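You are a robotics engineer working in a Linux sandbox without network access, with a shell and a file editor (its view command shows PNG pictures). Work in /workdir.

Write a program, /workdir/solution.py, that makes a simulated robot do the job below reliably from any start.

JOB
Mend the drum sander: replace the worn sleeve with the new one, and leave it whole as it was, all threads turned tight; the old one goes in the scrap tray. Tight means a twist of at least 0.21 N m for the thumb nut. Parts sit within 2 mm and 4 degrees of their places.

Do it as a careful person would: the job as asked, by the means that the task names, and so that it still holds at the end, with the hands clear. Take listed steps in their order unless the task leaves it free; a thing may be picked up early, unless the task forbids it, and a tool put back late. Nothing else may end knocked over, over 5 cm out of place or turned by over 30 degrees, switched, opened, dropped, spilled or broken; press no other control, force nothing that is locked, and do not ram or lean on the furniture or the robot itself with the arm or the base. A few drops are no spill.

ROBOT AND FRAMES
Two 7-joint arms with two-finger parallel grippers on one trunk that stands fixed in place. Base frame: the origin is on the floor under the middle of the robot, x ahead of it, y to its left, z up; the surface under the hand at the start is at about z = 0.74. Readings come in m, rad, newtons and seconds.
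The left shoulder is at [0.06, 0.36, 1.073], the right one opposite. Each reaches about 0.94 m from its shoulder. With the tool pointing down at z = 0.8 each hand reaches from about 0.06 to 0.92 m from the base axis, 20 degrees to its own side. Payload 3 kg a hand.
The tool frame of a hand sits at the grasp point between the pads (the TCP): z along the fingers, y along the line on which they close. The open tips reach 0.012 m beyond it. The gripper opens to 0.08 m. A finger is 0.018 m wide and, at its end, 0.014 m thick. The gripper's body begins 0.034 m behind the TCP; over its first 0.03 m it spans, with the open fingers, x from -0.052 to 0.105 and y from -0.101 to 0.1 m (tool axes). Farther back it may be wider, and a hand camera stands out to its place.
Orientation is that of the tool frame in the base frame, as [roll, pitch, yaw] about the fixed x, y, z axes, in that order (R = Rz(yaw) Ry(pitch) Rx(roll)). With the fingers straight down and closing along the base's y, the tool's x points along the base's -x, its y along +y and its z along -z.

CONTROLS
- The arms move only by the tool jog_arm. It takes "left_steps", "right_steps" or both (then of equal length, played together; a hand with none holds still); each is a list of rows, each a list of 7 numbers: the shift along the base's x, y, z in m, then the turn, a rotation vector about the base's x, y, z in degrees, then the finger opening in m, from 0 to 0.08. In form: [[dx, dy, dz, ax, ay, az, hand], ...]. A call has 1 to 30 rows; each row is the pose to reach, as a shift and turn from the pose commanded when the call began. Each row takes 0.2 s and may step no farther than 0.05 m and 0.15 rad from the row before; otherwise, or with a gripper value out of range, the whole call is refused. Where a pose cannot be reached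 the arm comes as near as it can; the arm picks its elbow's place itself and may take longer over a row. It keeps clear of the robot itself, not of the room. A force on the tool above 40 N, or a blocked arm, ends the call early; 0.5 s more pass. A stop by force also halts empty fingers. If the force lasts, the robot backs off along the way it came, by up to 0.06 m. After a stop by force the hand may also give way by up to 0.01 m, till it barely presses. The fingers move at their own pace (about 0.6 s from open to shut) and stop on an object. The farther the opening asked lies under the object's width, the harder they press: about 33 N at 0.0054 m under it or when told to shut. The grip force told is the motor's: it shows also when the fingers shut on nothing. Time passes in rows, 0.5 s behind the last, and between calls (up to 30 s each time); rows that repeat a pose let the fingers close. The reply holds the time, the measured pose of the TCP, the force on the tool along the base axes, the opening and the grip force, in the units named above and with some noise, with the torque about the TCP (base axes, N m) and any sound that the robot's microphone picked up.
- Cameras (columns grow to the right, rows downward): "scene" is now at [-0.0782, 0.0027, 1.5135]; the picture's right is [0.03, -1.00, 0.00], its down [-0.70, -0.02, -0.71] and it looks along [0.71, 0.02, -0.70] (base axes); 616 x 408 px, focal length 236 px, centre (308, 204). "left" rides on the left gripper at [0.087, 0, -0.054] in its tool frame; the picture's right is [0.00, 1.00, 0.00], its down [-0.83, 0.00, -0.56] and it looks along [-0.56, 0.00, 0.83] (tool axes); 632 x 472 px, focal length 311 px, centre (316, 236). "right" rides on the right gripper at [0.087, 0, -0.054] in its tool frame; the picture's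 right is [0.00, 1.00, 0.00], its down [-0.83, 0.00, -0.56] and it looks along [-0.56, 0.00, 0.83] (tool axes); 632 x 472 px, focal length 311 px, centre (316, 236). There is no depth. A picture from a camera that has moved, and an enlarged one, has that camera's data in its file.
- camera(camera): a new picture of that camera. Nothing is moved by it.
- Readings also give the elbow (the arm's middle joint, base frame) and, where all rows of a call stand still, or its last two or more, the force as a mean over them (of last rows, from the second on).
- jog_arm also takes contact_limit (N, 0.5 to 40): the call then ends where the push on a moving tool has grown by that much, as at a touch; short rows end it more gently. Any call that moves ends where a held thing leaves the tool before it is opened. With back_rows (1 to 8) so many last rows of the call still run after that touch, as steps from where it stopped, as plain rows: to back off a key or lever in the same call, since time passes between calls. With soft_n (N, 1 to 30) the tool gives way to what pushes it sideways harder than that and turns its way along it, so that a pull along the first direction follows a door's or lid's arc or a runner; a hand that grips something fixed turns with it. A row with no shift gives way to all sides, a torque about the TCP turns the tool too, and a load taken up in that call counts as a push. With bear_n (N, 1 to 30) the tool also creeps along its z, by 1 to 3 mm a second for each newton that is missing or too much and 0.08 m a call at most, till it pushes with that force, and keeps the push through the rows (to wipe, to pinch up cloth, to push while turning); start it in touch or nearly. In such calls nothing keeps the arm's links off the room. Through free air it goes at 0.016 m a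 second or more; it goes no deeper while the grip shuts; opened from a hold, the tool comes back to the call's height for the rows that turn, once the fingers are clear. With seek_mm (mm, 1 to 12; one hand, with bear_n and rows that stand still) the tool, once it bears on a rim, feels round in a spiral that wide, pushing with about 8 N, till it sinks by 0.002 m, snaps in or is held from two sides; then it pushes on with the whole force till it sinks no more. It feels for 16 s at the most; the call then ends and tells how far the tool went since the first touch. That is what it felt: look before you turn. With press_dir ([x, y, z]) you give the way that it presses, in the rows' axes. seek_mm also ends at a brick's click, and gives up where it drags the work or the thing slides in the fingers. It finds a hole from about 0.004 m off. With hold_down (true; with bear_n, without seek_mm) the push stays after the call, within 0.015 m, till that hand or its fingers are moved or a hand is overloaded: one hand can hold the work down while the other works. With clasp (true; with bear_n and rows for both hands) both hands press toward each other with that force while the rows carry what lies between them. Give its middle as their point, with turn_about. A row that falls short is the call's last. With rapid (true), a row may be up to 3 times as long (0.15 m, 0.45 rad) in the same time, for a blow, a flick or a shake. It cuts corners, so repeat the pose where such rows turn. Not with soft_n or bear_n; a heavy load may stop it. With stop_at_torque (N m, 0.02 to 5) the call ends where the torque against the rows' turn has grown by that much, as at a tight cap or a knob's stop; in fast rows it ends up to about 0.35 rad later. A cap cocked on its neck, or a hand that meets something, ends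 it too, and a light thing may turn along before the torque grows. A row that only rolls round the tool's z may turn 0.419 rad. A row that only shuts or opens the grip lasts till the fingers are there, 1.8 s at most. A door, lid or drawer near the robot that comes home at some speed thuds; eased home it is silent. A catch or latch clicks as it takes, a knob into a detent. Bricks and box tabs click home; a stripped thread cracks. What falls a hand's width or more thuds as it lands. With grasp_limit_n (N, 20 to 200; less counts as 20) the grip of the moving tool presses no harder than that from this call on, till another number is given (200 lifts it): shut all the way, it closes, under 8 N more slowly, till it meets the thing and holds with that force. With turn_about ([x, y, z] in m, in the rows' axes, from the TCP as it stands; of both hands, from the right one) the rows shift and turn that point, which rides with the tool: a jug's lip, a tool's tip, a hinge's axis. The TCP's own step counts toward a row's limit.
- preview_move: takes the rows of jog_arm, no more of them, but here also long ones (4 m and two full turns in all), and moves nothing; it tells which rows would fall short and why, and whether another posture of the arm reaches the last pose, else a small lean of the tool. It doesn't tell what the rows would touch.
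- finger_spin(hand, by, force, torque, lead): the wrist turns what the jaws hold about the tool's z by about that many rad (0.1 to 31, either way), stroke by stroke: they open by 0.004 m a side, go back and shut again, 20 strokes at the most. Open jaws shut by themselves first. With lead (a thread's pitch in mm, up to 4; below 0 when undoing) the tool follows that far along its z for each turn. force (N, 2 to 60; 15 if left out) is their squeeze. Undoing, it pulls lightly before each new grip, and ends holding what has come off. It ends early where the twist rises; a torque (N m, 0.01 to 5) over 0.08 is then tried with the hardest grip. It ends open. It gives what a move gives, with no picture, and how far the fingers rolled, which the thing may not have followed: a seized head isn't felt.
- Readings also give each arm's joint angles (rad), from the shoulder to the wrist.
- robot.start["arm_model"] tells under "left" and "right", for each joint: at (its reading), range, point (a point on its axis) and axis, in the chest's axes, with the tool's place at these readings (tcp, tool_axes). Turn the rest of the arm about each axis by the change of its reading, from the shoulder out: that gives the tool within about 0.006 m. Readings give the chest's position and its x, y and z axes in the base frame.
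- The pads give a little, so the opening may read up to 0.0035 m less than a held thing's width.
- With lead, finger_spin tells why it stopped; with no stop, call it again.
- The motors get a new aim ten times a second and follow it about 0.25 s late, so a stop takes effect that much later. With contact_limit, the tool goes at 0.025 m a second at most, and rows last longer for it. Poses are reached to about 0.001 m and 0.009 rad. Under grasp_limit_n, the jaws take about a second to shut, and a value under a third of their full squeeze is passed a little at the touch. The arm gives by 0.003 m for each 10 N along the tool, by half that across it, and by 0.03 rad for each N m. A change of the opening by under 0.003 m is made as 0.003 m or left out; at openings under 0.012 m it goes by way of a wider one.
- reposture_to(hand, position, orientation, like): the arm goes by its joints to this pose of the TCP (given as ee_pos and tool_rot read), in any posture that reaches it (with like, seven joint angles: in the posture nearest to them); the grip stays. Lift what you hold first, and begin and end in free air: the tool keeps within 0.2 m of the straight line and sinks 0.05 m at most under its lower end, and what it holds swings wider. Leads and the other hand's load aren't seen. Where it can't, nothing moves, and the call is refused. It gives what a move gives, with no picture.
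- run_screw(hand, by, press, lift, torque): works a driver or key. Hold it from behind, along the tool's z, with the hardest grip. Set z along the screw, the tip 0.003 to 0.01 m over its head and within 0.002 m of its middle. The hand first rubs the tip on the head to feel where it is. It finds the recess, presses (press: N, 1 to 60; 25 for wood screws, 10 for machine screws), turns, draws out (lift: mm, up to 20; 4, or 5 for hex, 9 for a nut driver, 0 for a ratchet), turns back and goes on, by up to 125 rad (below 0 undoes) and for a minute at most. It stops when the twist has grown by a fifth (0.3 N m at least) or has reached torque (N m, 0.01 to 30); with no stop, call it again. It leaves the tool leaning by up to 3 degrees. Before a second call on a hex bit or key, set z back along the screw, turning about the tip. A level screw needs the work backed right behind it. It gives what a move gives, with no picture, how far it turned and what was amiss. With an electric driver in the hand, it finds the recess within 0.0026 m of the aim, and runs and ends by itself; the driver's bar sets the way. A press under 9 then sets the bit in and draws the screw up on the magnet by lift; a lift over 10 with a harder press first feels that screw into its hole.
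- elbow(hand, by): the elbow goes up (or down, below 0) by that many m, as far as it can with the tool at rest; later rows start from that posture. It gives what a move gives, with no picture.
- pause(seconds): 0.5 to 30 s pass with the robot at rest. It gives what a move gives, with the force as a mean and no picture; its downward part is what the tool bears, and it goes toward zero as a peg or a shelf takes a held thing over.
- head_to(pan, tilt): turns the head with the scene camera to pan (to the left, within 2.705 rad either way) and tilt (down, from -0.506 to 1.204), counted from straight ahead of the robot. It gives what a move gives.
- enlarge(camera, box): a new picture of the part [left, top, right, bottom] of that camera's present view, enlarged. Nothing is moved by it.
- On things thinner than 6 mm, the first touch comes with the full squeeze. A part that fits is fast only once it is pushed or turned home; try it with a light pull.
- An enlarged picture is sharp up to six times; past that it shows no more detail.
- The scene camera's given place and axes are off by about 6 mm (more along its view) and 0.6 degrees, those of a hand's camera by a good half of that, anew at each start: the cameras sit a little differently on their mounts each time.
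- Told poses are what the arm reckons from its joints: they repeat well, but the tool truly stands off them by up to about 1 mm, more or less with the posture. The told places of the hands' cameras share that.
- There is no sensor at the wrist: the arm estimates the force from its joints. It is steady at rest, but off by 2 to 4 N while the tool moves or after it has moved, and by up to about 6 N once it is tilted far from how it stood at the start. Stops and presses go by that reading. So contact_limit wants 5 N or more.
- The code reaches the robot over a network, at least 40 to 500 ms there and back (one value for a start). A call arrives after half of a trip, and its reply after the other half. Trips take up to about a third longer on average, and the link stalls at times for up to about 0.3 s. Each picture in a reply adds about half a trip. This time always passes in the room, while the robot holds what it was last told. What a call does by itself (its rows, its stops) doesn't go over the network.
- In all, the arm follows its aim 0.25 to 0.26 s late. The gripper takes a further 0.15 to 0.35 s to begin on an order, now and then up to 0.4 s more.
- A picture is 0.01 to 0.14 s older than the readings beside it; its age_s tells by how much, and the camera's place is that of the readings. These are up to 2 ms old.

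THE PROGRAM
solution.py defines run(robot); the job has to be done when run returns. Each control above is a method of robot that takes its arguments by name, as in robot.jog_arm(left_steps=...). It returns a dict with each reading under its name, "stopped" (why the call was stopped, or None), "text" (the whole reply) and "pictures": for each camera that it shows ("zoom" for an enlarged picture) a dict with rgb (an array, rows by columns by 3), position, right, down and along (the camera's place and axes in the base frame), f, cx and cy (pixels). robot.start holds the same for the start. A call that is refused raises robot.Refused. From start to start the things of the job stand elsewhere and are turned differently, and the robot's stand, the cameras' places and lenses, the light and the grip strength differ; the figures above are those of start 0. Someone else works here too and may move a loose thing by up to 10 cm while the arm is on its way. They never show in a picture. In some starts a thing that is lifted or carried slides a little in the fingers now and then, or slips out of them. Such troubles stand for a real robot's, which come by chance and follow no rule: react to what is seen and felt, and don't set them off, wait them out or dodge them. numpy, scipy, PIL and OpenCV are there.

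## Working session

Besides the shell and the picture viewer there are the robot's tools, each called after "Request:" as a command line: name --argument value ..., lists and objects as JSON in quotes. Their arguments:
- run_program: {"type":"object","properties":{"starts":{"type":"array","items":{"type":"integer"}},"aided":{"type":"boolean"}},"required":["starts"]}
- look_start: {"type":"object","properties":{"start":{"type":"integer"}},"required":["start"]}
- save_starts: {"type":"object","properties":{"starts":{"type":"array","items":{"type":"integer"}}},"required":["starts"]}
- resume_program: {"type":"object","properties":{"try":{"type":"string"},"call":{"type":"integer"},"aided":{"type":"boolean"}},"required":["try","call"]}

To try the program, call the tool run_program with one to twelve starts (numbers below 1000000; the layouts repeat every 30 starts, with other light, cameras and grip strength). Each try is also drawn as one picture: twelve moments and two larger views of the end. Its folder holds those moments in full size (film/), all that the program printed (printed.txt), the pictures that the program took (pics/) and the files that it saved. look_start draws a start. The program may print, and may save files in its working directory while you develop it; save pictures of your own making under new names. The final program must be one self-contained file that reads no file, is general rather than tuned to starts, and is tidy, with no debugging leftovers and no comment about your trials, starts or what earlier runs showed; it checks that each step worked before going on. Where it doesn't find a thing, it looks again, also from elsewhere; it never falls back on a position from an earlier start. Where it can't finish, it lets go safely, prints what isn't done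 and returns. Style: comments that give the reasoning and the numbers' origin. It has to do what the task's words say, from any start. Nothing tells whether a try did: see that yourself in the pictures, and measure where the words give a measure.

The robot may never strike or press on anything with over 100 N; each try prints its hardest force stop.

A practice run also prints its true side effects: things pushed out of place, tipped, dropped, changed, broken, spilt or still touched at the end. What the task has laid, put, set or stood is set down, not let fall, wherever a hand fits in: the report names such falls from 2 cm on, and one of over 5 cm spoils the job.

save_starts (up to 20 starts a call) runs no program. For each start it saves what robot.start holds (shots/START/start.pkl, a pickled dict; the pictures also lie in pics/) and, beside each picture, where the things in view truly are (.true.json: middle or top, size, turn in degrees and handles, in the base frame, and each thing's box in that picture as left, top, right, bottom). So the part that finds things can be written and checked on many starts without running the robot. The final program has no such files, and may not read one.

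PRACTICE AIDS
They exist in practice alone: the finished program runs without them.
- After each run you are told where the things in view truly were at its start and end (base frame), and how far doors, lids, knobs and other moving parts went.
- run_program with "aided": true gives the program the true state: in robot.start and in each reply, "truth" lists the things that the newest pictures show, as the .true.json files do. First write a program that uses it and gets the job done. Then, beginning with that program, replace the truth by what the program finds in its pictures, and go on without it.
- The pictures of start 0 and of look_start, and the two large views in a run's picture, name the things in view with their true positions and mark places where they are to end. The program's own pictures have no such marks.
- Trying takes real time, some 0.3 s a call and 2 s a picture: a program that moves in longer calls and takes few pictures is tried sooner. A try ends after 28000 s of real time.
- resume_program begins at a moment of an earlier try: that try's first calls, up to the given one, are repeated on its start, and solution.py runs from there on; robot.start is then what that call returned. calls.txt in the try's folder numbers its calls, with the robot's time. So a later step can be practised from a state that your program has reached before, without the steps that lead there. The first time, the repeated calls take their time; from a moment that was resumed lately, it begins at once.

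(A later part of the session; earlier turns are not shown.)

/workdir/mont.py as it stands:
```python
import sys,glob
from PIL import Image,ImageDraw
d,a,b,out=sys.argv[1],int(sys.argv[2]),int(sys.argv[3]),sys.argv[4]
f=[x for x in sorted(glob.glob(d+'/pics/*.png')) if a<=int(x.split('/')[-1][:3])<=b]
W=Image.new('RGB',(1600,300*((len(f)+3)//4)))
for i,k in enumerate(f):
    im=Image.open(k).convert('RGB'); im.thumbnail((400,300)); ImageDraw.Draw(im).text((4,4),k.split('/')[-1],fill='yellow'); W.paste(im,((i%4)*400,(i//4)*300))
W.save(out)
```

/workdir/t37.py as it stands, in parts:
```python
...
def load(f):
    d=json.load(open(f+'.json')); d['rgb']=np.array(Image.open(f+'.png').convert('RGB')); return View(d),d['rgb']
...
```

View /workdir/runs/058_start831/film.png

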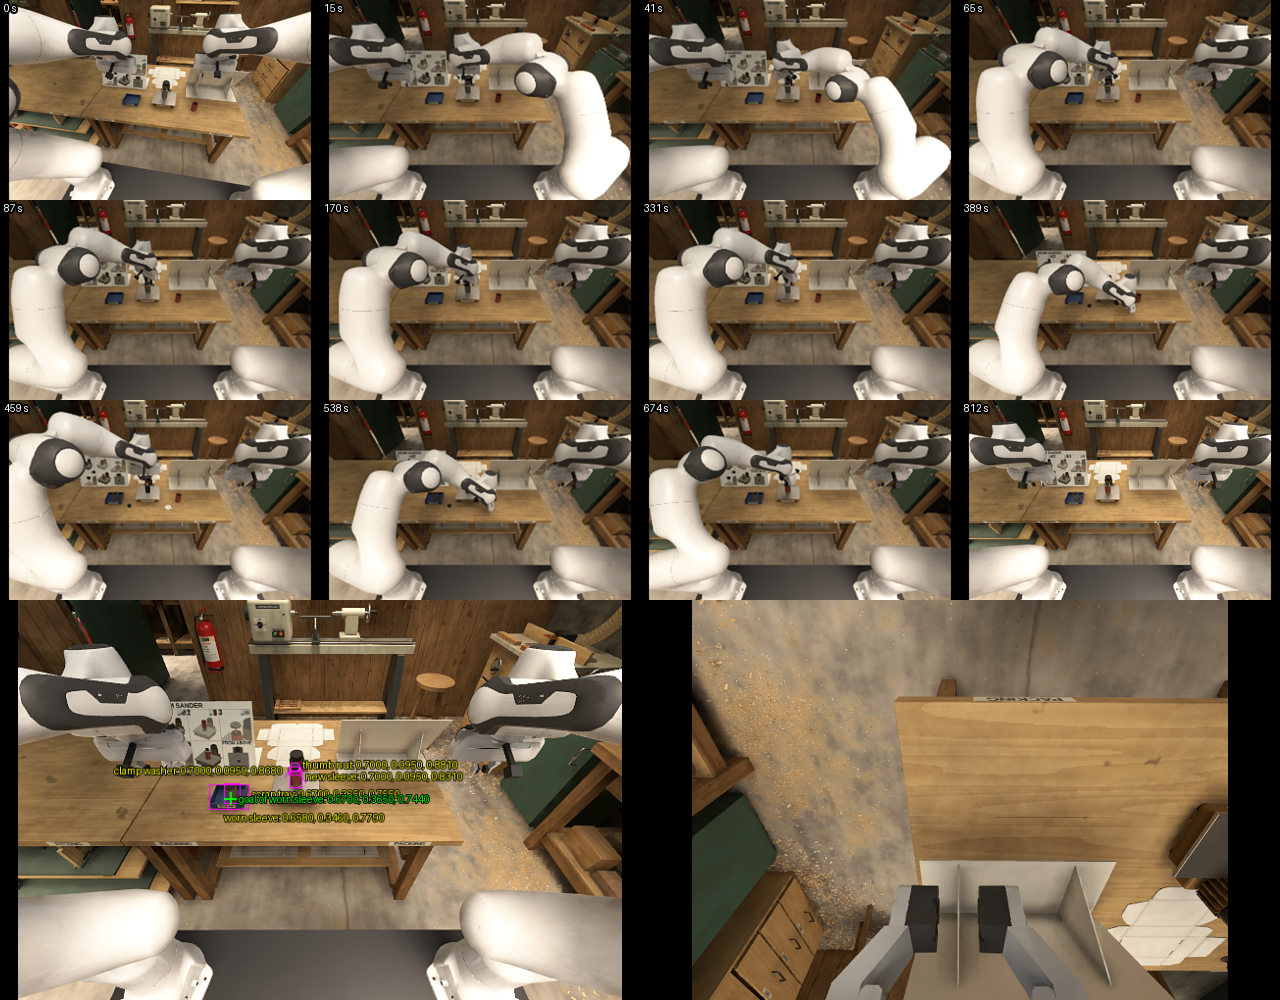

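View /workdir/runs/058_start833/film.png

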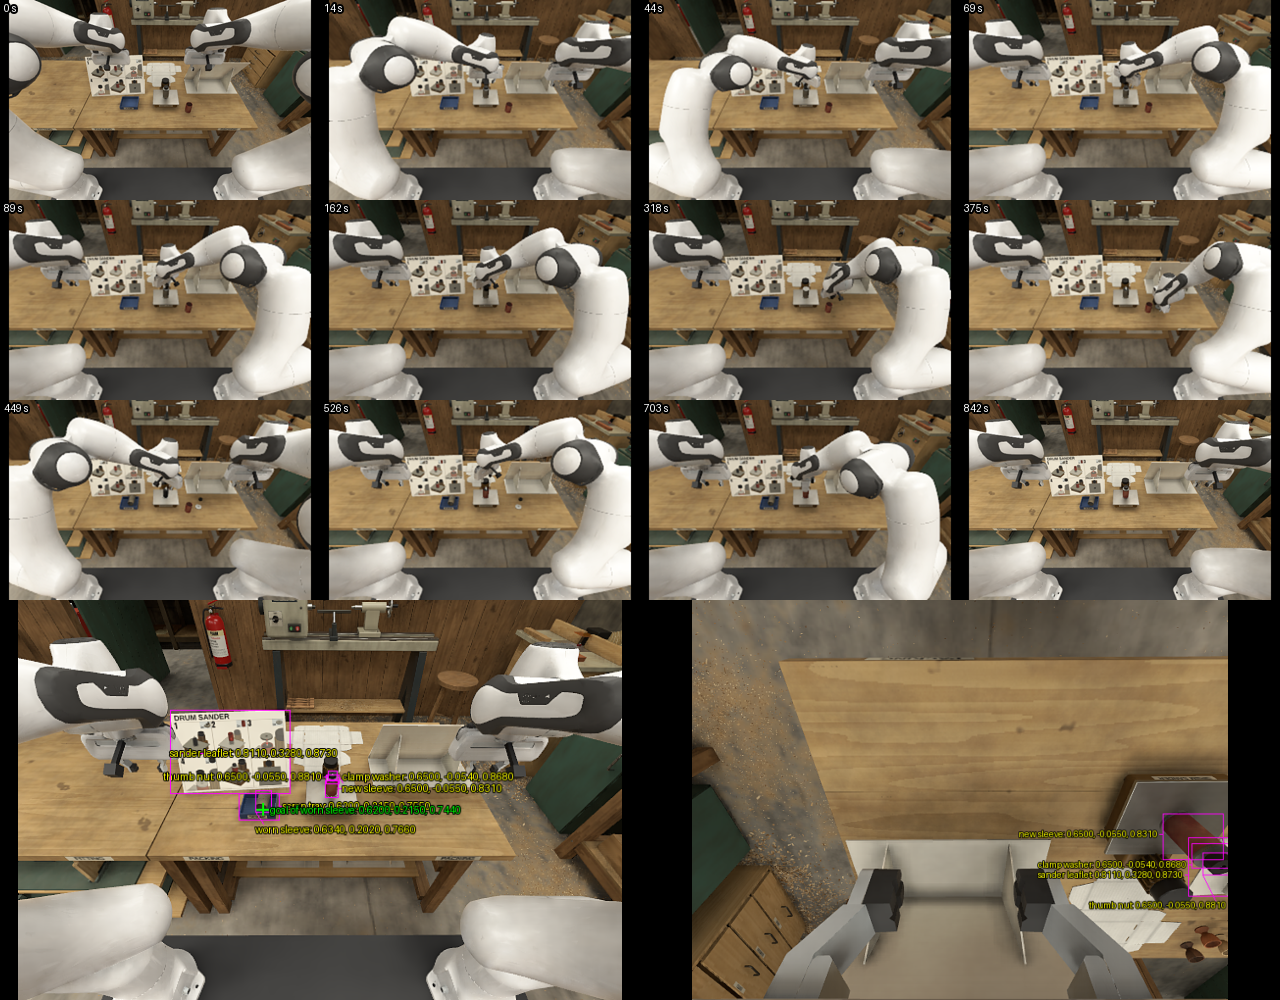

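```bash
cd /workdir && python mont.py runs/058_start831 131 176 m831_slip.png && python mont.py runs/058_start833 138 230 m833_slip.png && python mont.py runs/058_start828 132 215 m828_slip.png && sed -n 1380,1560p solution.py
```

```text
            # The nut rests on the thread's first turn, 8 mm over its seat. A sleeve can be led down
            # only till the stud nears the palm, and slides the last few mm by itself.
            home = max(part.seat + (0.008 if part is NUT else 0), STUD_TOP - PALM - hand.held.p[2] + 0.004)
            goal = self.work_pose(hand, home) * Pose(R=FINGERS_DOWN) * hand.held.inverse()
            mouth = goal.shifted((part.mouth + 0.003 - home) * UP)
            hand.move(Pose([*mouth.p[:2], hand.aim.p[2]], mouth.R))
            if not hand.feel(mouth.p[2], 8, 0.004):
                hand.settle(mouth)
            short = hand.lower(goal.p[2], 20, 0.003) if part is NEW else hand.lower(goal.p[2], 7, 0.0015)
            # A sleeve that binds when it is half on is better pressed home than pulled at.
            if short < (0.025 if part is NEW else 0.003) or hand.feel(mouth.p[2] + 0.003, 15, 0.004):
                hand.release()
                hand.move(hand.aim.shifted(0.035 * UP), STRIKE_SAFE)
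                return
        raise Trouble(f'the {part.name} does not go onto the spindle')

    def press_home(self, hand, part):
        """Pushes a part down the spindle with both fingertips on its rim."""
        hand.opening = 0.032
        hand.move(hand.aim)
        hand.lower(self.seat_z[hand] + part.seat + part.height + TIP - 0.003, 28)

    def let_go(self):
        """Frees the working hand after trouble, without letting anything fall."""
        hand = self.active
        if hand is None:
            return
        if hand.part:
            hand.jog([hand.aim] * 4)    # Fingers that have lost their load need this long to shut.
            foot = self.bench.sander.inward((hand.pose * hand.held).p)
            threaded = np.hypot(*foot[:2]) < 0.005 and foot[2] < hand.part.mouth - 0.004
            if hand.gap > 0.004 and not threaded:
                try:
                    self.lay_down(hand)
                except (Trouble, self.robot.Refused):
                    if hand.part and hand.gap > 0.004:
                        hand.lower(self.bench.z + TIP, 8, 0.004)
            if hand.part and np.hypot(*foot[:2]) > 0.04:    # It is likeliest to be found right below.
                below = [*hand.pose.p[:2], self.bench.level(hand.part, hand.pose.p)]
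                self.bench.loose[hand.part] = Pose(below)
        if hand.part:
            hand.release()
        self.rise(hand)

    # The steps. Each one looks first how things stand, so it can be run again after any trouble.

    def survey(self):
        for hand in self.hands:
            self.rest(hand)
        roughly = self.find_sander()
        self.bench = Bench(roughly)
        for hand in sorted(self.hands, key=lambda hand: hand is self.nearest_hand(roughly.p)):
            hand.mount = Pose()
            self.calibrate(hand)
        # The sander's measured place corrects the scene camera, whose errors come to 3 cm at the most.
        error = self.bench.sander.p - roughly.p
        self.scene_mount = Pose(error @ self.scene.told.R if np.linalg.norm(error) < 0.045 else (0, 0, 0))
        self.take_stock([NEW])
        # The sander is not taken apart till all that the job needs has been seen.
        if self.bench.tray is None:
            self.find_tray()
        if NEW not in self.bench.loose:
            self.find(NEW, roughly.p)

    def lay_aside(self, part):
        hand = self.nearest_hand(self.bench.sander.p)
        pose = self.on_spindle(hand, part)
        if pose:
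            self.take_off(hand, part, pose)
        else:
            pose = self.find(part, self.bench.sander.p)
            if pose.p[2] < self.bench.sander.p[2] + 0.03 and not self.bench.in_tray(pose.p):
                return      # It is out of the way where it lies.
            hand = self.pick_up(part, pose, self.bench.sander.p)
            hand.see_load()
        if self.lay_down(hand) is None:
            raise Trouble(f'the {part.name} is not where it was laid')

    def scrap_worn(self):
        tray = self.find_tray()
        hand = self.nearest_hand(self.bench.sander.p, tray.p)
        pose = self.on_spindle(hand, WORN)
        if pose:
            self.take_off(hand, WORN, pose)
        else:
            pose = self.find(WORN, tray.p)
            if self.is_scrapped(pose):
                return
            hand = self.fetch(WORN, tray.p, pose)
        for _ in range(3):      # The tray may be moved while the hand is on its way.
            self.hover(hand, WORN, tray.p + 0.03 * UP)
            if not (self.bench.find_tray(hand.look()) or self.bench.find_tray(self.look_bench())):
                raise Trouble('the scrap tray is no longer to be seen')
            before, tray = tray, self.bench.tray
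            if np.linalg.norm(tray.p - before.p) < 0.02:
                break
        pose = self.set_down(hand, [tray.outward([x, 0, TRAY_FLOOR]) for x in (0, -0.012)])
        self.bench.find_tray(hand.look())
        if pose is None or not self.is_scrapped(pose):
            raise Trouble('the worn sleeve is not in the scrap tray')

    def is_scrapped(self, pose):
        ends = pose.outward([[0, 0, 0], [0, 0, WORN.height]])
        return self.bench.in_tray(ends).all()

    def put_on(self, part):
        """Gets the part onto the spindle; returns the hand that did it and the part's pose."""
        hand = self.nearest_hand(self.bench.sander.p)
        pose = None if part in self.bench.loose else self.on_spindle(hand, part)
        if pose is None:
            hand = self.fetch(part, self.bench.sander.p)
            self.slide_on(hand)
            pose = self.on_spindle(hand, part)
        if pose is None:
            raise Trouble(f'the {part.name} is not on the spindle')
        return hand, pose

    def seat(self, part):
        hand, pose = self.put_on(part)
        if self.over_seat(hand, part, pose) > 0.0015:
            self.press_home(hand, part)
            pose = self.on_spindle(hand, part)
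            if pose and self.over_seat(hand, part, pose) > 0.002:
                self.take_off(hand, part, pose)
            if pose is None or hand.part:
                raise Trouble(f'the {part.name} does not go down to its seat')

    def screw_on_nut(self):
        """Turns the nut down till it has borne TIGHT in two separate grips and is seen to sit on the washer."""
        hand, pose = self.put_on(NUT)
        tight = jammed = 0
        for _ in range(12):
            self.face_flats(hand, pose)
            # Half a turn more than is left, but three at the most, after which the hand is centred anew.
            turns = np.clip(1000 * self.over_seat(hand, NUT, pose) / PITCH, 0, 2.5) + 0.5
            resists = hand.spin(by=float(2 * np.pi * turns), force=20, lead=PITCH, torque=TIGHT)
            pose = self.look_at_nut(hand)
            seated = self.over_seat(hand, NUT, pose) < 0.0015
            tight += resists and seated
            jammed += resists and not seated
            if tight == 2:
                return
            if jammed == 2:     # It sits askew on the thread, so begin afresh.
                self.take_off(hand, NUT, pose)
                break
        raise Trouble('the thumb nut does not come down tight')

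    def stand_clear(self):
        self.make_way_for(None)

    def attempt(self, step):
        """Runs a step till it works. A part may slip more than once, hence six tries."""
        troubles = (Trouble, self.robot.Refused, ValueError, cv2.error)    # The last two: a fit has degenerated.
        for _ in range(6):
            try:
                step()
                return True
            except troubles as trouble:
                print('Trouble:', trouble)
            try:
                self.let_go()
            except troubles as trouble:
                print('Trouble in letting go:', trouble)
        return False


def run(robot):
    job = Job(robot)
    steps = [('find the sander', job.survey),
             ('take off the thumb nut', lambda: job.lay_aside(NUT)),
             ('take off the washer', lambda: job.lay_aside(WASHER)),
             ('put the worn sleeve in the scrap tray', job.scrap_worn),
             ('put on the new sleeve', lambda: job.seat(NEW)),
             ('put on the washer', lambda: job.seat(WASHER)),
             ('screw the thumb nut tight', job.screw_on_nut),
             ('take the hands clear', job.stand_clear)]
    for number, (_, step) in enumerate(steps):
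        if not job.attempt(step):
            print('Not done:', '; '.join(name for name, _ in steps[number:]))
            return
    print('Done: the new sleeve is on, the thumb nut is tight, and the worn sleeve is in the scrap tray.')
```

```bash
cd /workdir && sed -n 104,135p runs/058_start831/calls.txt | tr '\n' ';'; echo; sed -n 110,145p runs/058_start833/calls.txt | tr '\n' ';'
```

```text
104 402.9 s jog_arm;105 408.4 s jog_arm;106 409.4 s jog_arm;107 411.5 s jog_arm;108 417.2 s jog_arm;109 418.2 s jog_arm;110 418.4 s enlarge;111 425.5 s jog_arm;112 432.0 s jog_arm;113 433.9 s jog_arm;114 434.0 s camera;115 435.6 s preview_move;116 437.7 s jog_arm;117 437.8 s enlarge;118 440.7 s jog_arm;119 442.1 s jog_arm;120 444.0 s jog_arm;121 446.1 s jog_arm;122 446.2 s enlarge;123 448.6 s jog_arm;124 451.7 s jog_arm;125 453.3 s jog_arm;126 454.6 s jog_arm;127 454.8 s enlarge;128 456.3 s jog_arm;129 458.7 s jog_arm;130 458.9 s camera;131 460.8 s jog_arm;132 463.8 s jog_arm;133 465.3 s jog_arm;134 465.4 s enlarge;135 468.1 s jog_arm;
110 401.6 s jog_arm;111 402.6 s jog_arm;112 404.8 s jog_arm;113 410.4 s jog_arm;114 411.5 s jog_arm;115 411.6 s enlarge;116 418.7 s jog_arm;117 425.2 s jog_arm;118 427.2 s jog_arm;119 427.3 s camera;120 428.9 s preview_move;121 432.1 s jog_arm;122 434.6 s jog_arm;123 436.0 s jog_arm;124 436.2 s preview_move;125 439.8 s jog_arm;126 440.8 s jog_arm;127 442.6 s jog_arm;128 444.6 s jog_arm;129 444.8 s enlarge;130 447.2 s jog_arm;131 449.4 s jog_arm;132 451.0 s jog_arm;133 452.2 s jog_arm;134 452.3 s enlarge;135 453.7 s jog_arm;136 456.1 s jog_arm;137 456.2 s camera;138 458.9 s jog_arm;139 459.1 s enlarge;140 464.7 s enlarge;141 472.4 s jog_arm;142 474.2 s jog_arm;143 475.6 s jog_arm;144 475.7 s enlarge;145 478.3 s jog_arm;
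```

View /workdir/m831_slip.png

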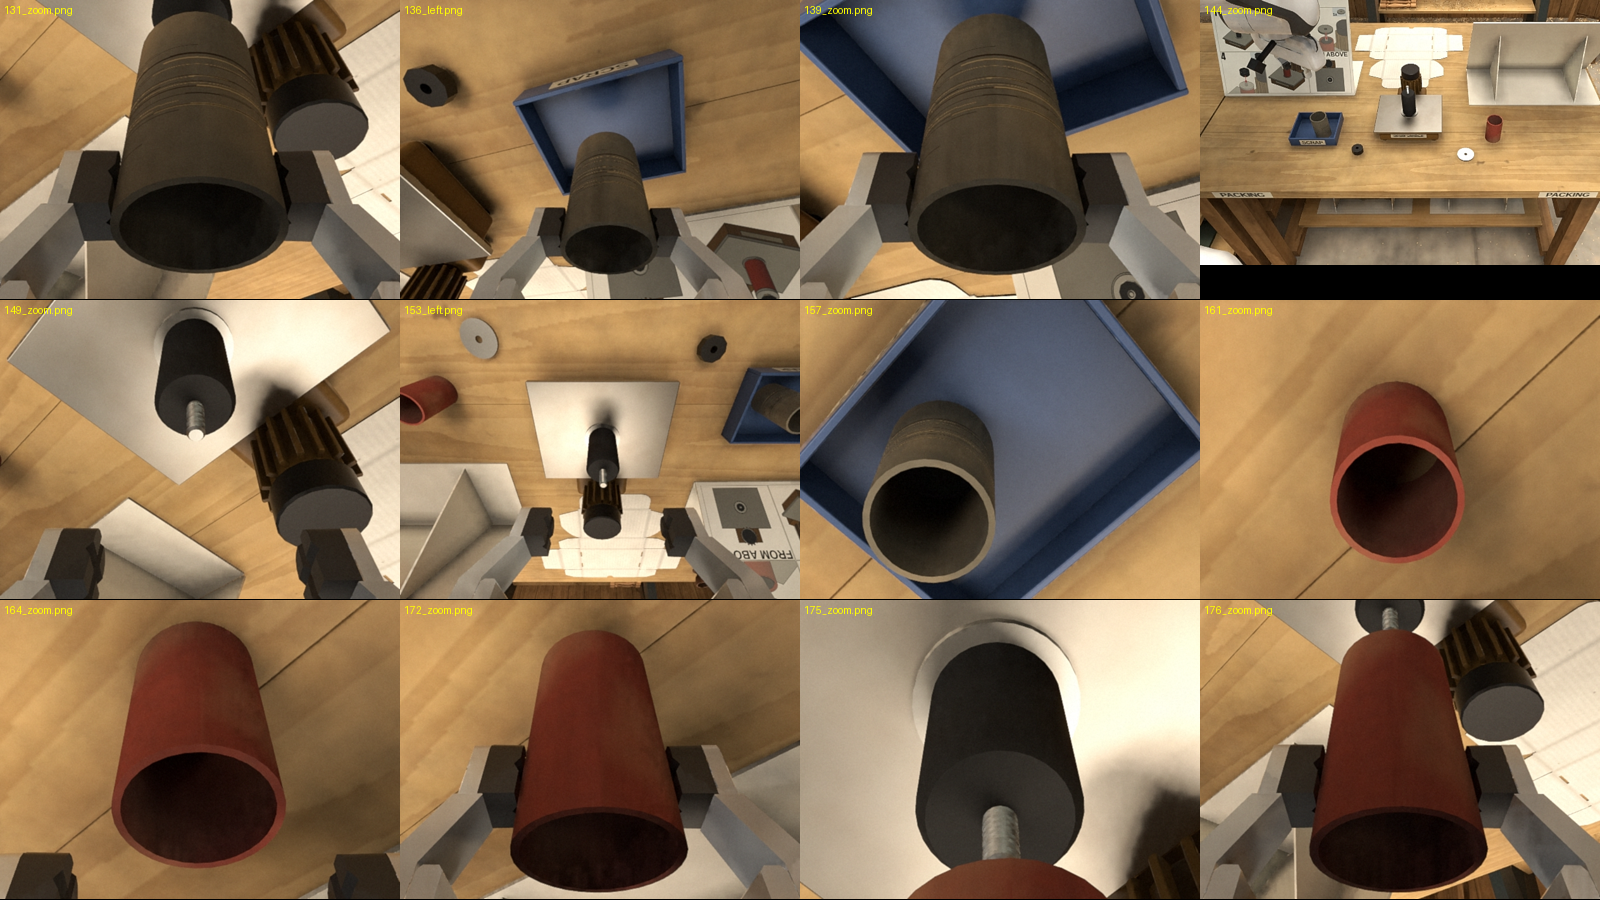

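View /workdir/m833_slip.png

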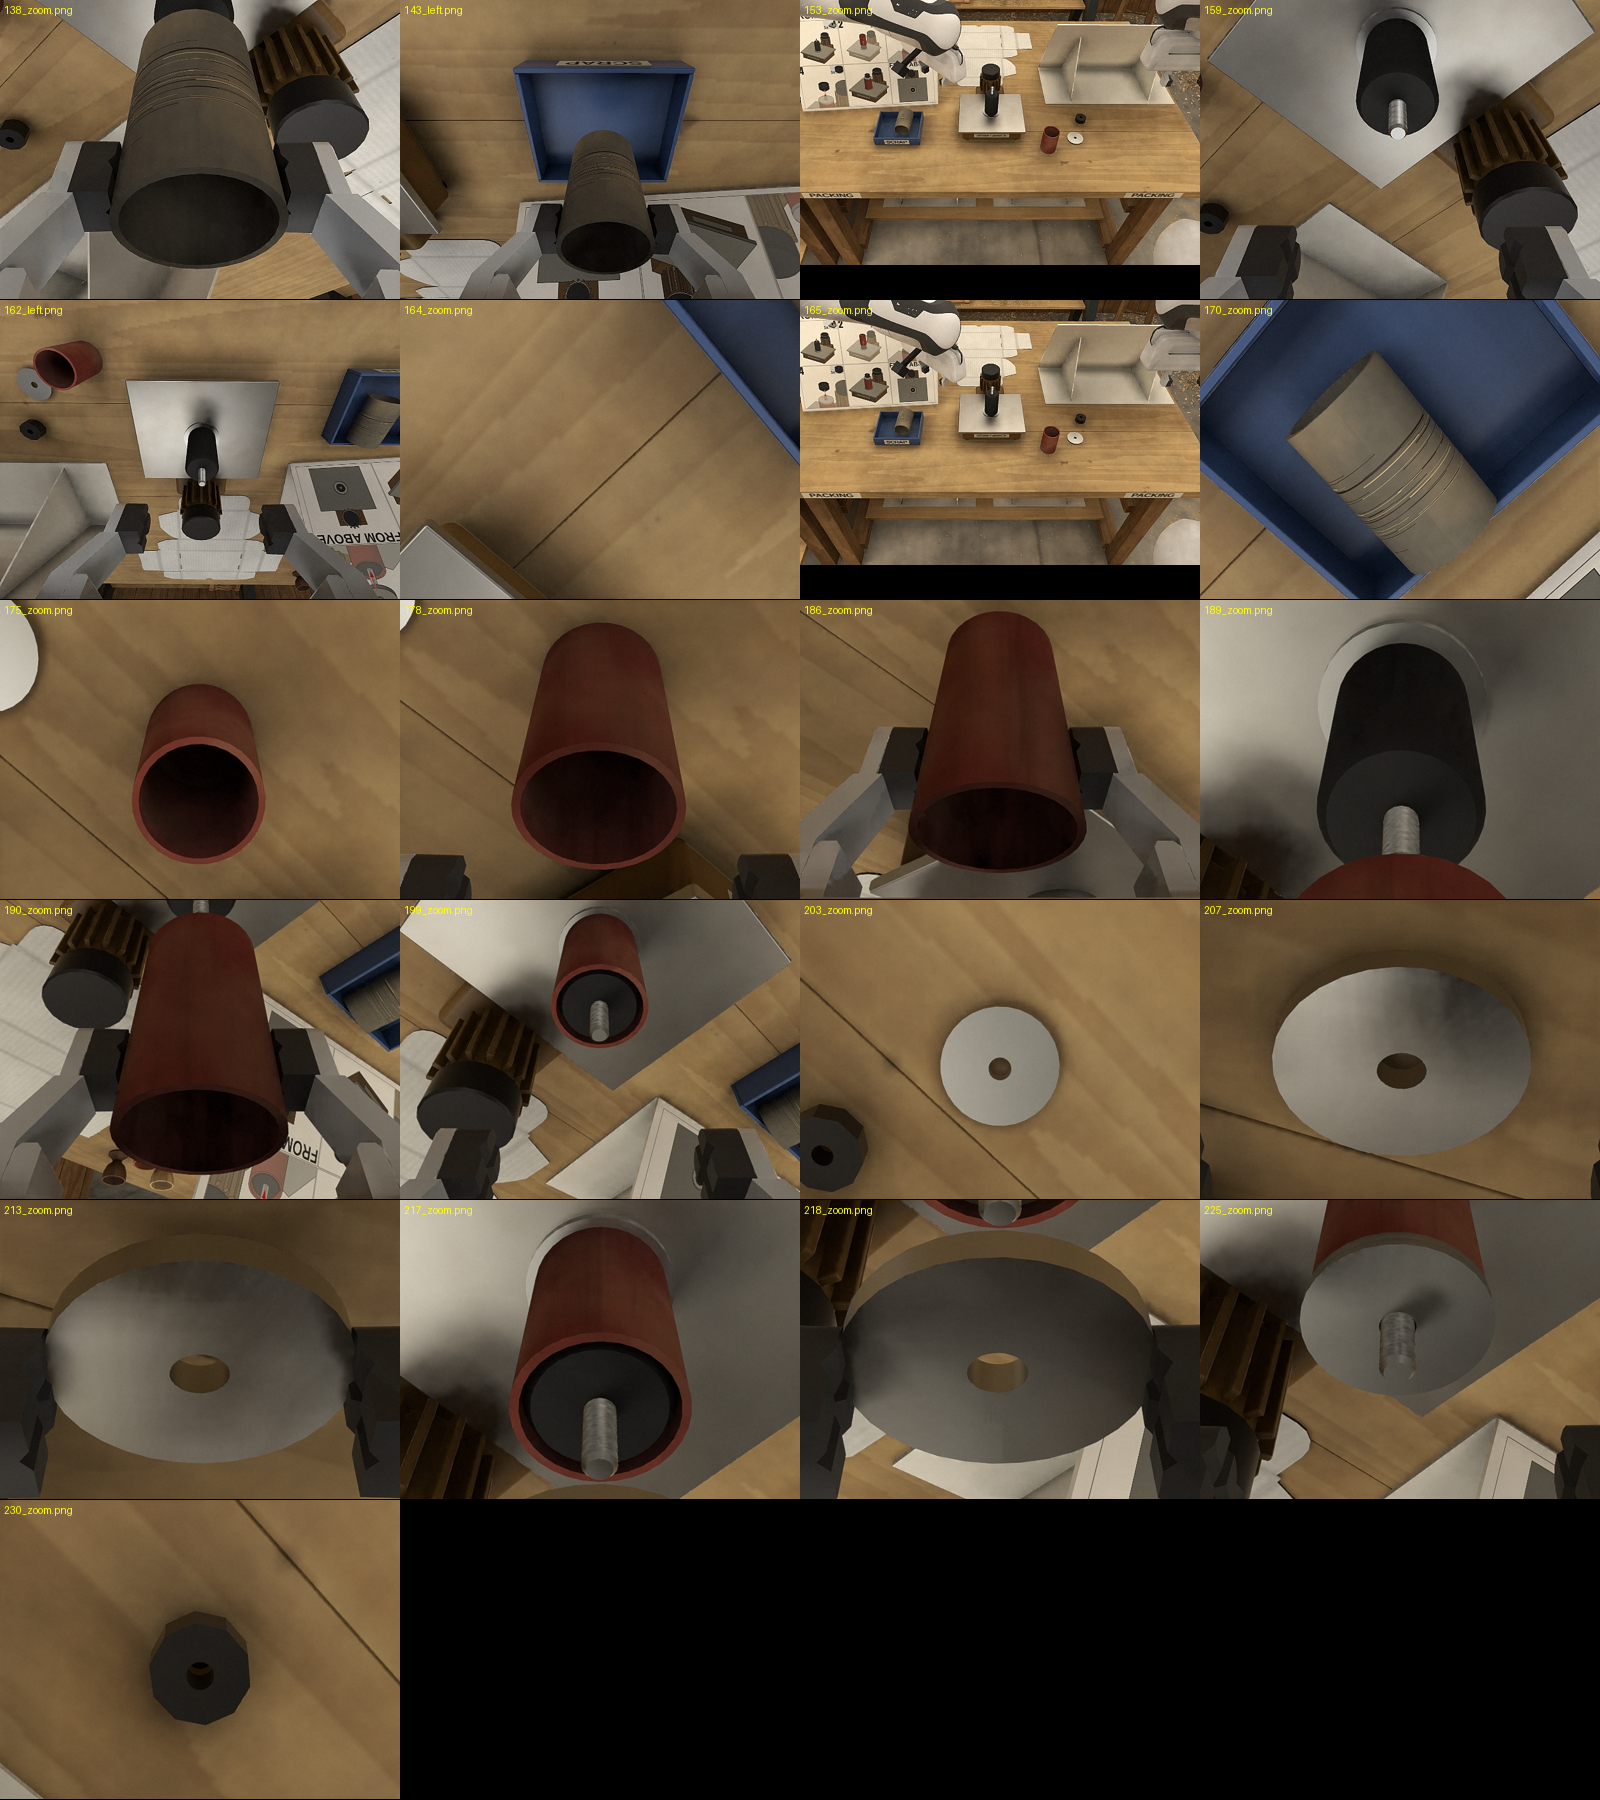

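View /workdir/m828_slip.png

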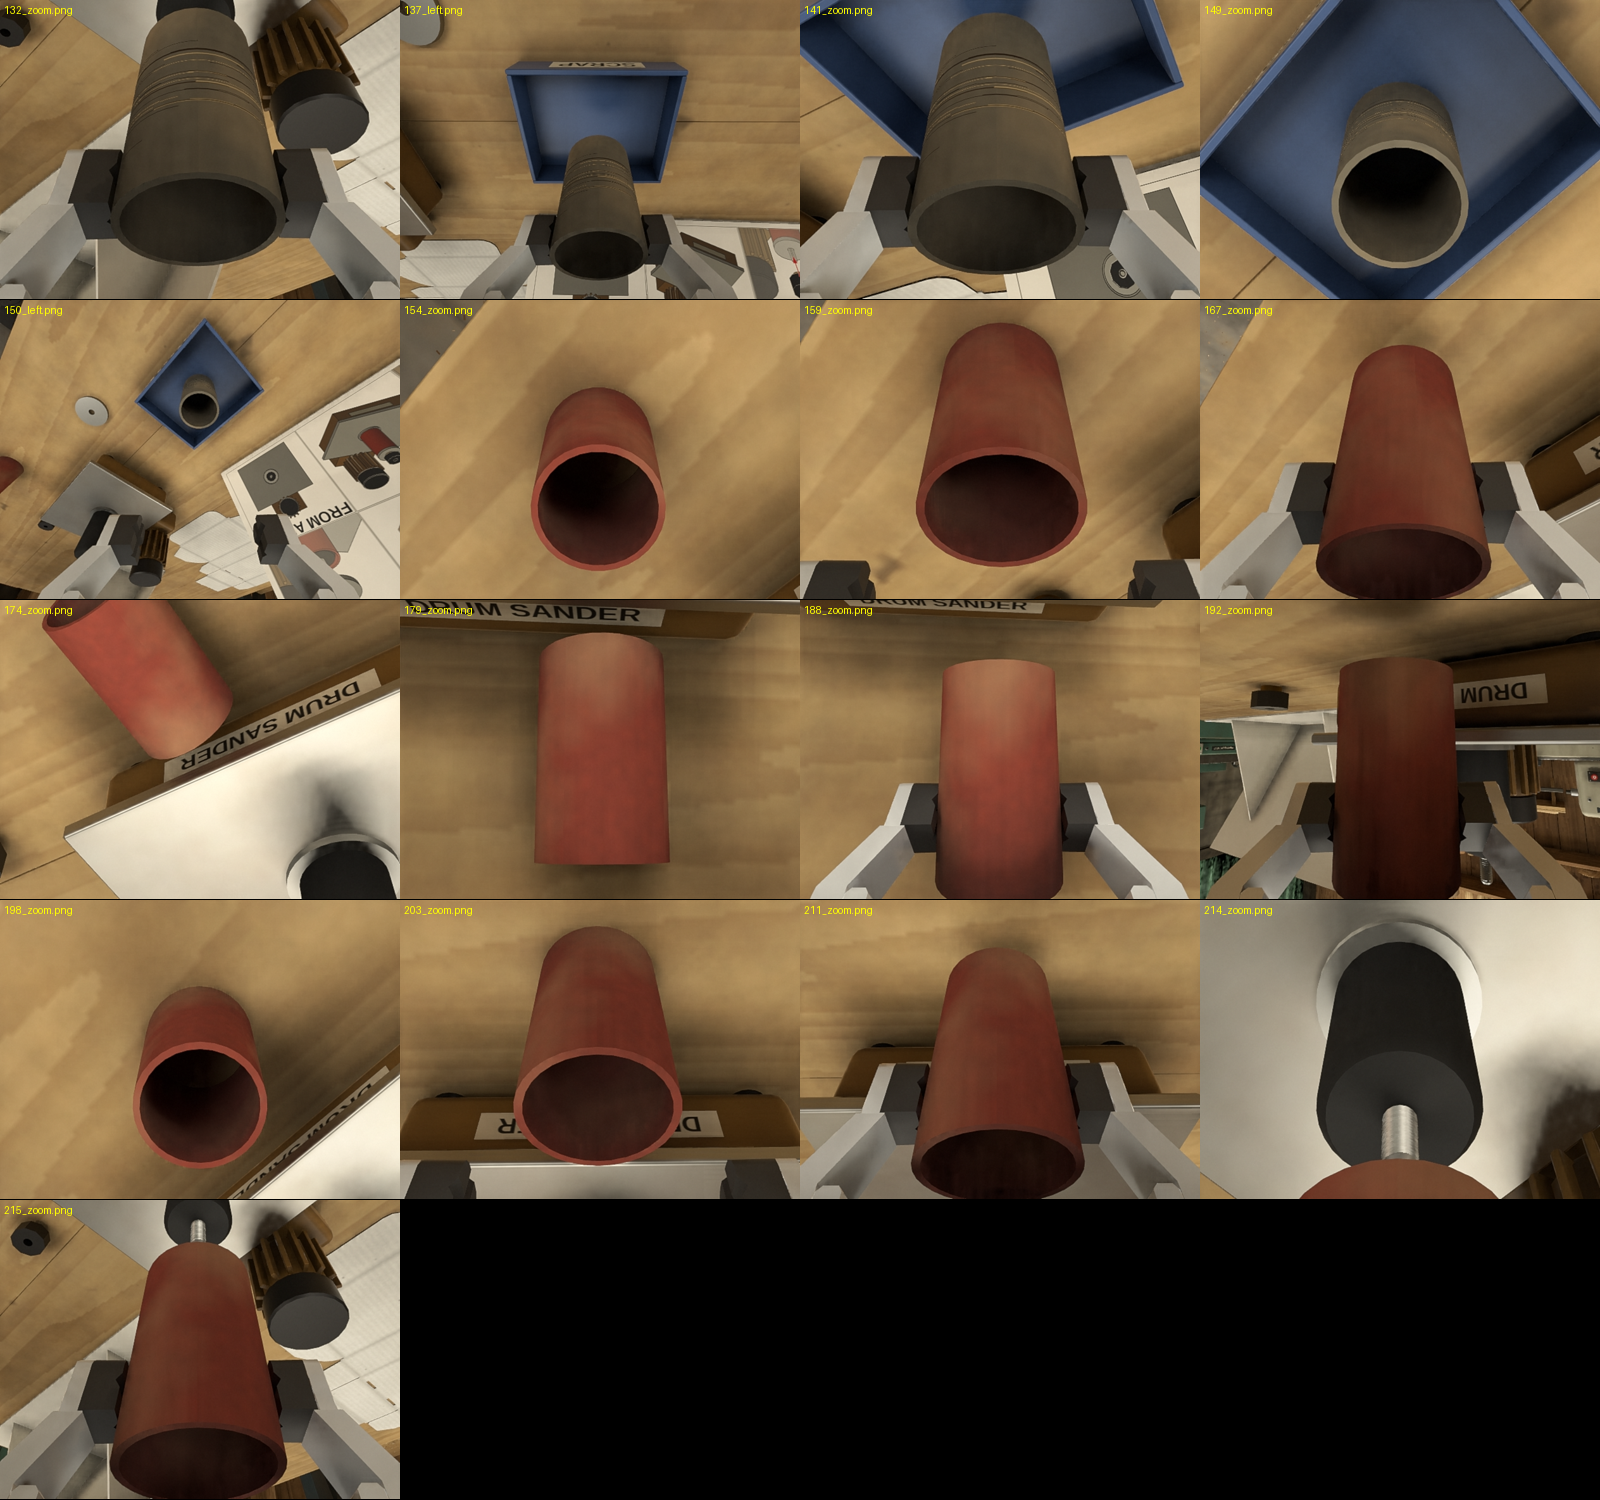

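```bash
cd /workdir && python mont.py runs/058_start833 237 296 m833_slip2.png && python - <<'E'
import json, numpy as np
# tool pose from the hand camera's file (camera at [0.087,0,-0.054] in the tool frame)
for f in ['058_start831/pics/136_left','058_start831/pics/139_zoom','058_start833/pics/143_left']:
    d=json.load(open('runs/'+f+'.json'))
    print(f, {k:(np.round(v,3).tolist() if not isinstance(v,(str,dict)) else v) for k,v in d.items()})
E
grep -n "def hover" -A22 solution.py; grep -n "def set_down" -A40 solution.py; grep -n "^WORN\|^NEW\|^TIGHT\|^TRAY_FLOOR" -A2 solution.py
```

```text
058_start831/pics/136_left {'position': [0.581, 0.385, 0.916], 'right': [0.26, 0.966, 0.003], 'down': [0.796, -0.216, 0.565], 'along': [0.546, -0.145, -0.825], 'f': 311.2, 'cx': 316.0, 'cy': 236.0, 'age_s': 0.055}
058_start831/pics/139_zoom {'position': [0.595, 0.409, 0.885], 'right': [0.495, 0.869, -0.014], 'down': [0.72, -0.402, 0.566], 'along': [0.486, -0.29, -0.824], 'f': 569.3, 'cx': 285.8, 'cy': 73.2, 'age_s': 0.048}
058_start833/pics/143_left {'position': [0.533, 0.214, 0.916], 'right': [0.002, 1.0, 0.004], 'down': [0.826, -0.004, 0.564], 'along': [0.564, 0.002, -0.826], 'f': 311.2, 'cx': 316.0, 'cy': 236.0, 'age_s': 0.122}
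1026:    def hover(self, hand, part, point, used=()):
1027-        with suppress(OutOfReach):      # For a look, near is good enough.
1028-            self.travel(hand, self.bench.viewpoint(hand, part, point, used))
1029-
1030-    def rest(self, hand):
1031-        """Parks the hand high at its own side, out of the other's way and of the scene camera's view."""
1032-        goal = Pose([0.45, -0.42 * hand.inward, 1.08], down(0))
1033-        if self.active is hand:
1034-            self.travel(hand, goal)
1035-            self.active = None
1036-        else:
1037-            hand.move(goal)
1038-
1039-    def nearest_hand(self, *points):
1040-        """The hand that best reaches all the points, or at least the first."""
1041-        def strain(hand):
1042-            stretches = [hand.stretch(Pose(point, down(0))) for point in points]
1043-            return stretches[0] > REACH - 0.01, max(stretches)
1044-        return min(self.hands, key=strain)
1045-
1046-    def first_in_reach(self, hand, choices):
1047-        self.make_way_for(hand)
1048-        for tool, pose in islice(choices, 12):
1299:    def set_down(self, hand, places):
1300-        """Sets the held part down at one of the places; returns its pose as it is then seen, or None."""
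1301-        part = hand.part
1302-        for _ in range(3):      # If the part slides on the way, the hand has to stand otherwise.
1303-            choice = self.first_in_reach(hand, self.bench.landings(hand, places))
1304-            if not choice:
1305-                raise Trouble(f'there is no room to set the {part.name} down')
1306-            goal, pose = choice
1307-            self.travel(hand, goal.shifted(0.025 * UP))
1308-            made_out = hand.see_load()
1309-            if np.linalg.norm((goal * hand.held).p - pose.p) < 0.002:
1310-                break
1311-        if hand.lower((pose * hand.held.inverse()).p[2], 6) > 0.006 and made_out:
1312-            raise Trouble(f'the {part.name} met something on its way down')
1313-        hand.release()
1314-        self.bench.loose[part] = pose
1315-        hand.move(hand.aim.shifted(0.04 * UP), STRIKE_SAFE)
1316-        seen, _ = self.look_closer(hand, part, part.middle(pose))
1317-        self.bench.loose[part] = seen or pose
1318-        return seen
1319-
1320-    def lay_down(self, hand):
1321-        """Sets the held part down on the bench, where the hand that is to use it can take it."""
1322-        user = self.nearest_hand((self.bench.tray if hand.part is WORN else self.bench.sander).p)
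1323-        if np.linalg.norm((hand.pose.p - self.bench.sander.p)[:2]) < 0.02:
1324-            self.take_stock(self.bench.loose.keys() & {NEW})
1325-        return self.set_down(hand, self.bench.bare_places(self.open_view, hand.pose.p, [hand, user]))
1326-
1327-    def face_flats(self, hand, pose):
1328-        """Puts the open fingers by two of the nut's flats, where they can twist it hardest."""
1329-        work = hand.upright(WORK_YAW)
1330-        x, y, _ = work[:, 1] @ pose.R
1331-        goal = Pose(pose.p + (NUT.waist + 0.004) * UP, turn(-wrapped(np.arctan2(y, x), 36 * DEG) * UP) @ work)
1332-        hand.move(goal, STRIKE_SAFE)
1333-        hand.settle(goal)
1334-
1335-    def unscrew(self, hand, pose):
1336-        """Turns the nut until it is off its thread and held. The hand drifts, so it is centred every two turns."""
1337-        force = 25
1338-        for _ in range(8):
1339-            self.face_flats(hand, pose)
348:TRAY_FLOOR = 0.004
349-PLAY = 0.0005           # How far a part may sit off the spindle's axis.
350-SPARE = 0.014           # The fingers open this much wider than a part.
--
354:TIGHT = 0.35
355-
356-# A hand camera matches a true part with 0.75 and more, and wood grain or shadows with under 0.5.
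--
468:WORN, NEW = (Part(name, sleeve_shape(), sleeve_shape(0.0008), DRUM, width=0.044, height=0.07,
469-                  seat=0.0, mouth=DRUM_TOP, waist=0.05, squeeze=20, coloured=colour, rests=(0, 90))
470-             for name, colour in (('worn sleeve', is_plain), ('new sleeve', is_red)))
```

View /workdir/m833_slip2.png

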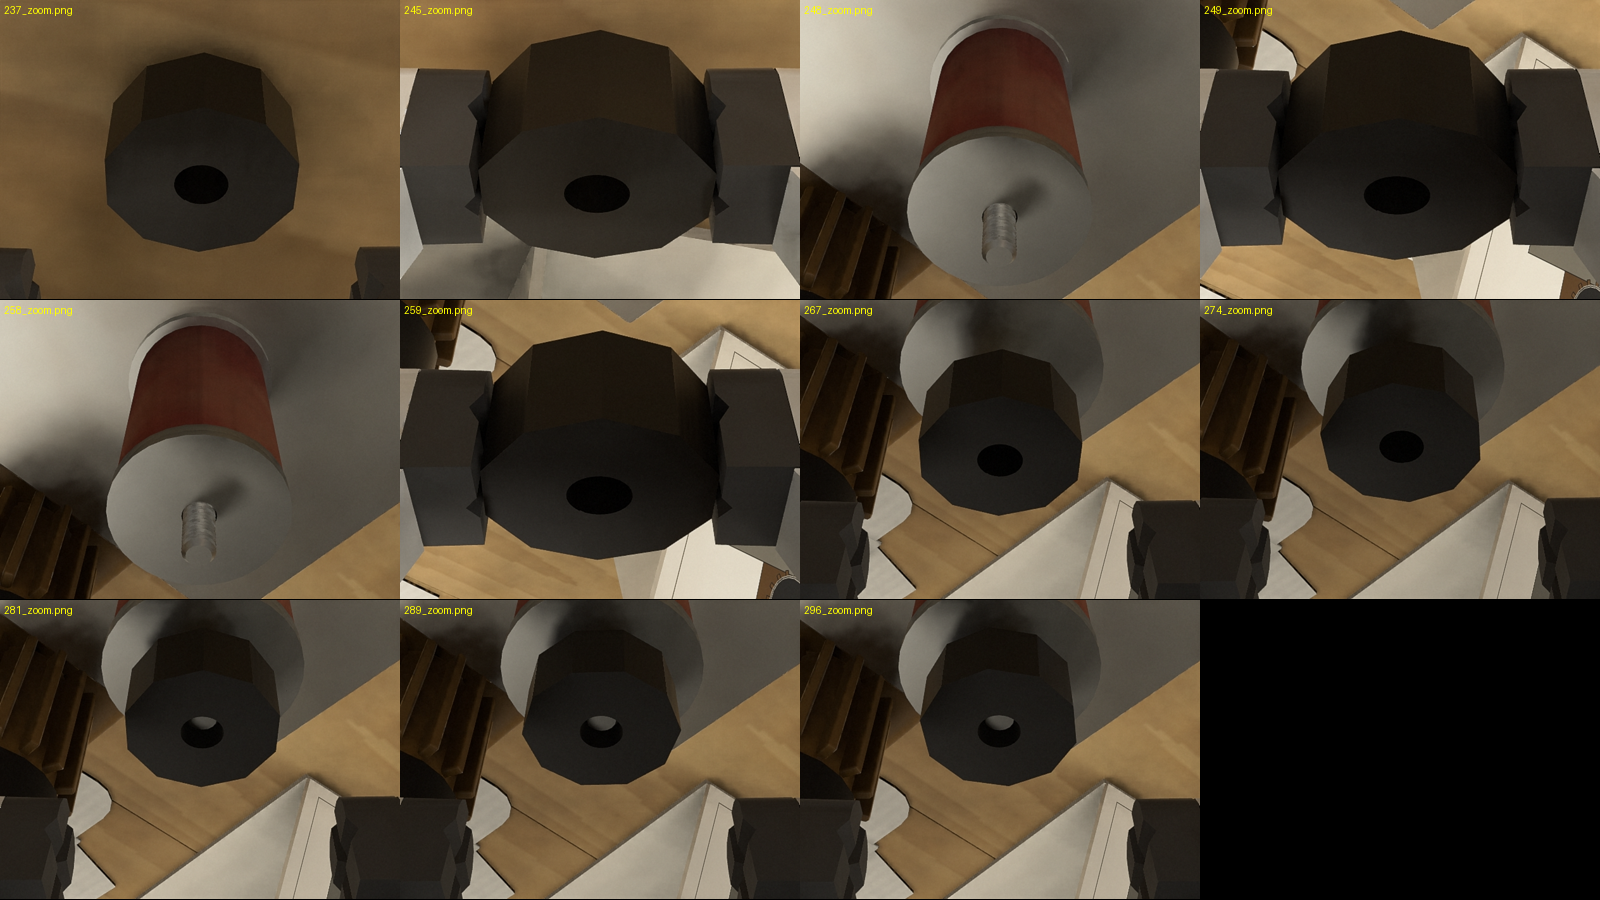

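```bash
cd /workdir && python -m py_compile solution.py && echo compiles; grep -n -i "truth\|open(\|DEV\|dbg\|pickle" solution.py; sed -n 1,30p solution.py; sed -n 349,355p solution.py; grep -n "def take_off" -A28 solution.py
```

```text
compiles
"""Changes the sleeve of the drum sander.

The thumb nut and the clamp washer come off and are laid aside, the worn sleeve goes into the scrap
tray, and the new sleeve, the washer and the nut go on, in the order that the sander's leaflet shows.

The bores pass the spindle with 0.4 mm to spare, while the cameras' told places are several mm off.
So each hand first measures its own camera's place, and everything is located by fitting the outline
of a solid model to the edges in enlarged pictures. Each step begins by looking where its part is;
so the same step also recovers a part that was moved, has slid in the fingers or has fallen.

Lengths are in m and angles in rad, unless they are named otherwise.
"""
from contextlib import suppress
from dataclasses import dataclass
from functools import lru_cache
from itertools import islice, product
from typing import Callable

import cv2
import numpy as np
from scipy.linalg import eigvalsh
from scipy.ndimage import maximum_filter1d
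from scipy.spatial.transform import Rotation

UP = np.array([0.0, 0.0, 1.0])
DEG = np.pi / 180


# ---------------------------------------------------------------- Frames and solids

PLAY = 0.0005           # How far a part may sit off the spindle's axis.
SPARE = 0.014           # The fingers open this much wider than a part.
PITCH = 1.25            # mm: the stud is 8 mm thick, and this is the pitch of M8.
# N m: the 0.21 asked for, plus the 0.14 by which the wrist's estimate wanders. From about 0.4 on, the
# pads skate over the nut's corners.
TIGHT = 0.35

1358:    def take_off(self, hand, part, pose):
1359-        if part is NUT:
1360-            self.unscrew(hand, pose)
1361-        else:
1362-            # The tips must stay above the washer's lower face, or they would meet the sleeve,
1363-            # and the palm must stay above the stud.
1364-            z = max(pose.p[2] + max(part.waist + 0.003, TIP + 0.0005), self.seat_z[hand] + STUD_TOP - PALM)
1365-            hand.move(Pose([*pose.p[:2], hand.aim.p[2]], hand.aim.R))
1366-            self.grip(hand, part, pose, Pose([*pose.p[:2], z], hand.aim.R))
1367-        if hand.feel(self.seat_z[hand] + STUD_TOP + hand.held.p[2] + 0.008, 30, 0.004):
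1368-            raise Trouble(f'the {part.name} does not come off')
1369-        hand.move(Pose(hand.aim.p, hand.upright(WORK_YAW)))
1370-        if not hand.see_load():
1371-            raise Trouble(f'the {part.name} is not to be made out in the fingers')
1372-
1373-    def slide_on(self, hand):
1374-        """Lowers the held part over the spindle and lets it go there."""
1375-        part = hand.part
1376-        for _ in range(4):
1377-            self.find_spindle(hand, part)
1378-            if not (hand.see_load() and hand.holds_straight()):
1379-                raise Trouble(f'the {part.name} has slid in the fingers')
1380-            # The nut rests on the thread's first turn, 8 mm over its seat. A sleeve can be led down
1381-            # only till the stud nears the palm, and slides the last few mm by itself.
1382-            home = max(part.seat + (0.008 if part is NUT else 0), STUD_TOP - PALM - hand.held.p[2] + 0.004)
1383-            goal = self.work_pose(hand, home) * Pose(R=FINGERS_DOWN) * hand.held.inverse()
1384-            mouth = goal.shifted((part.mouth + 0.003 - home) * UP)
1385-            hand.move(Pose([*mouth.p[:2], hand.aim.p[2]], mouth.R))
1386-            if not hand.feel(mouth.p[2], 8, 0.004):
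```

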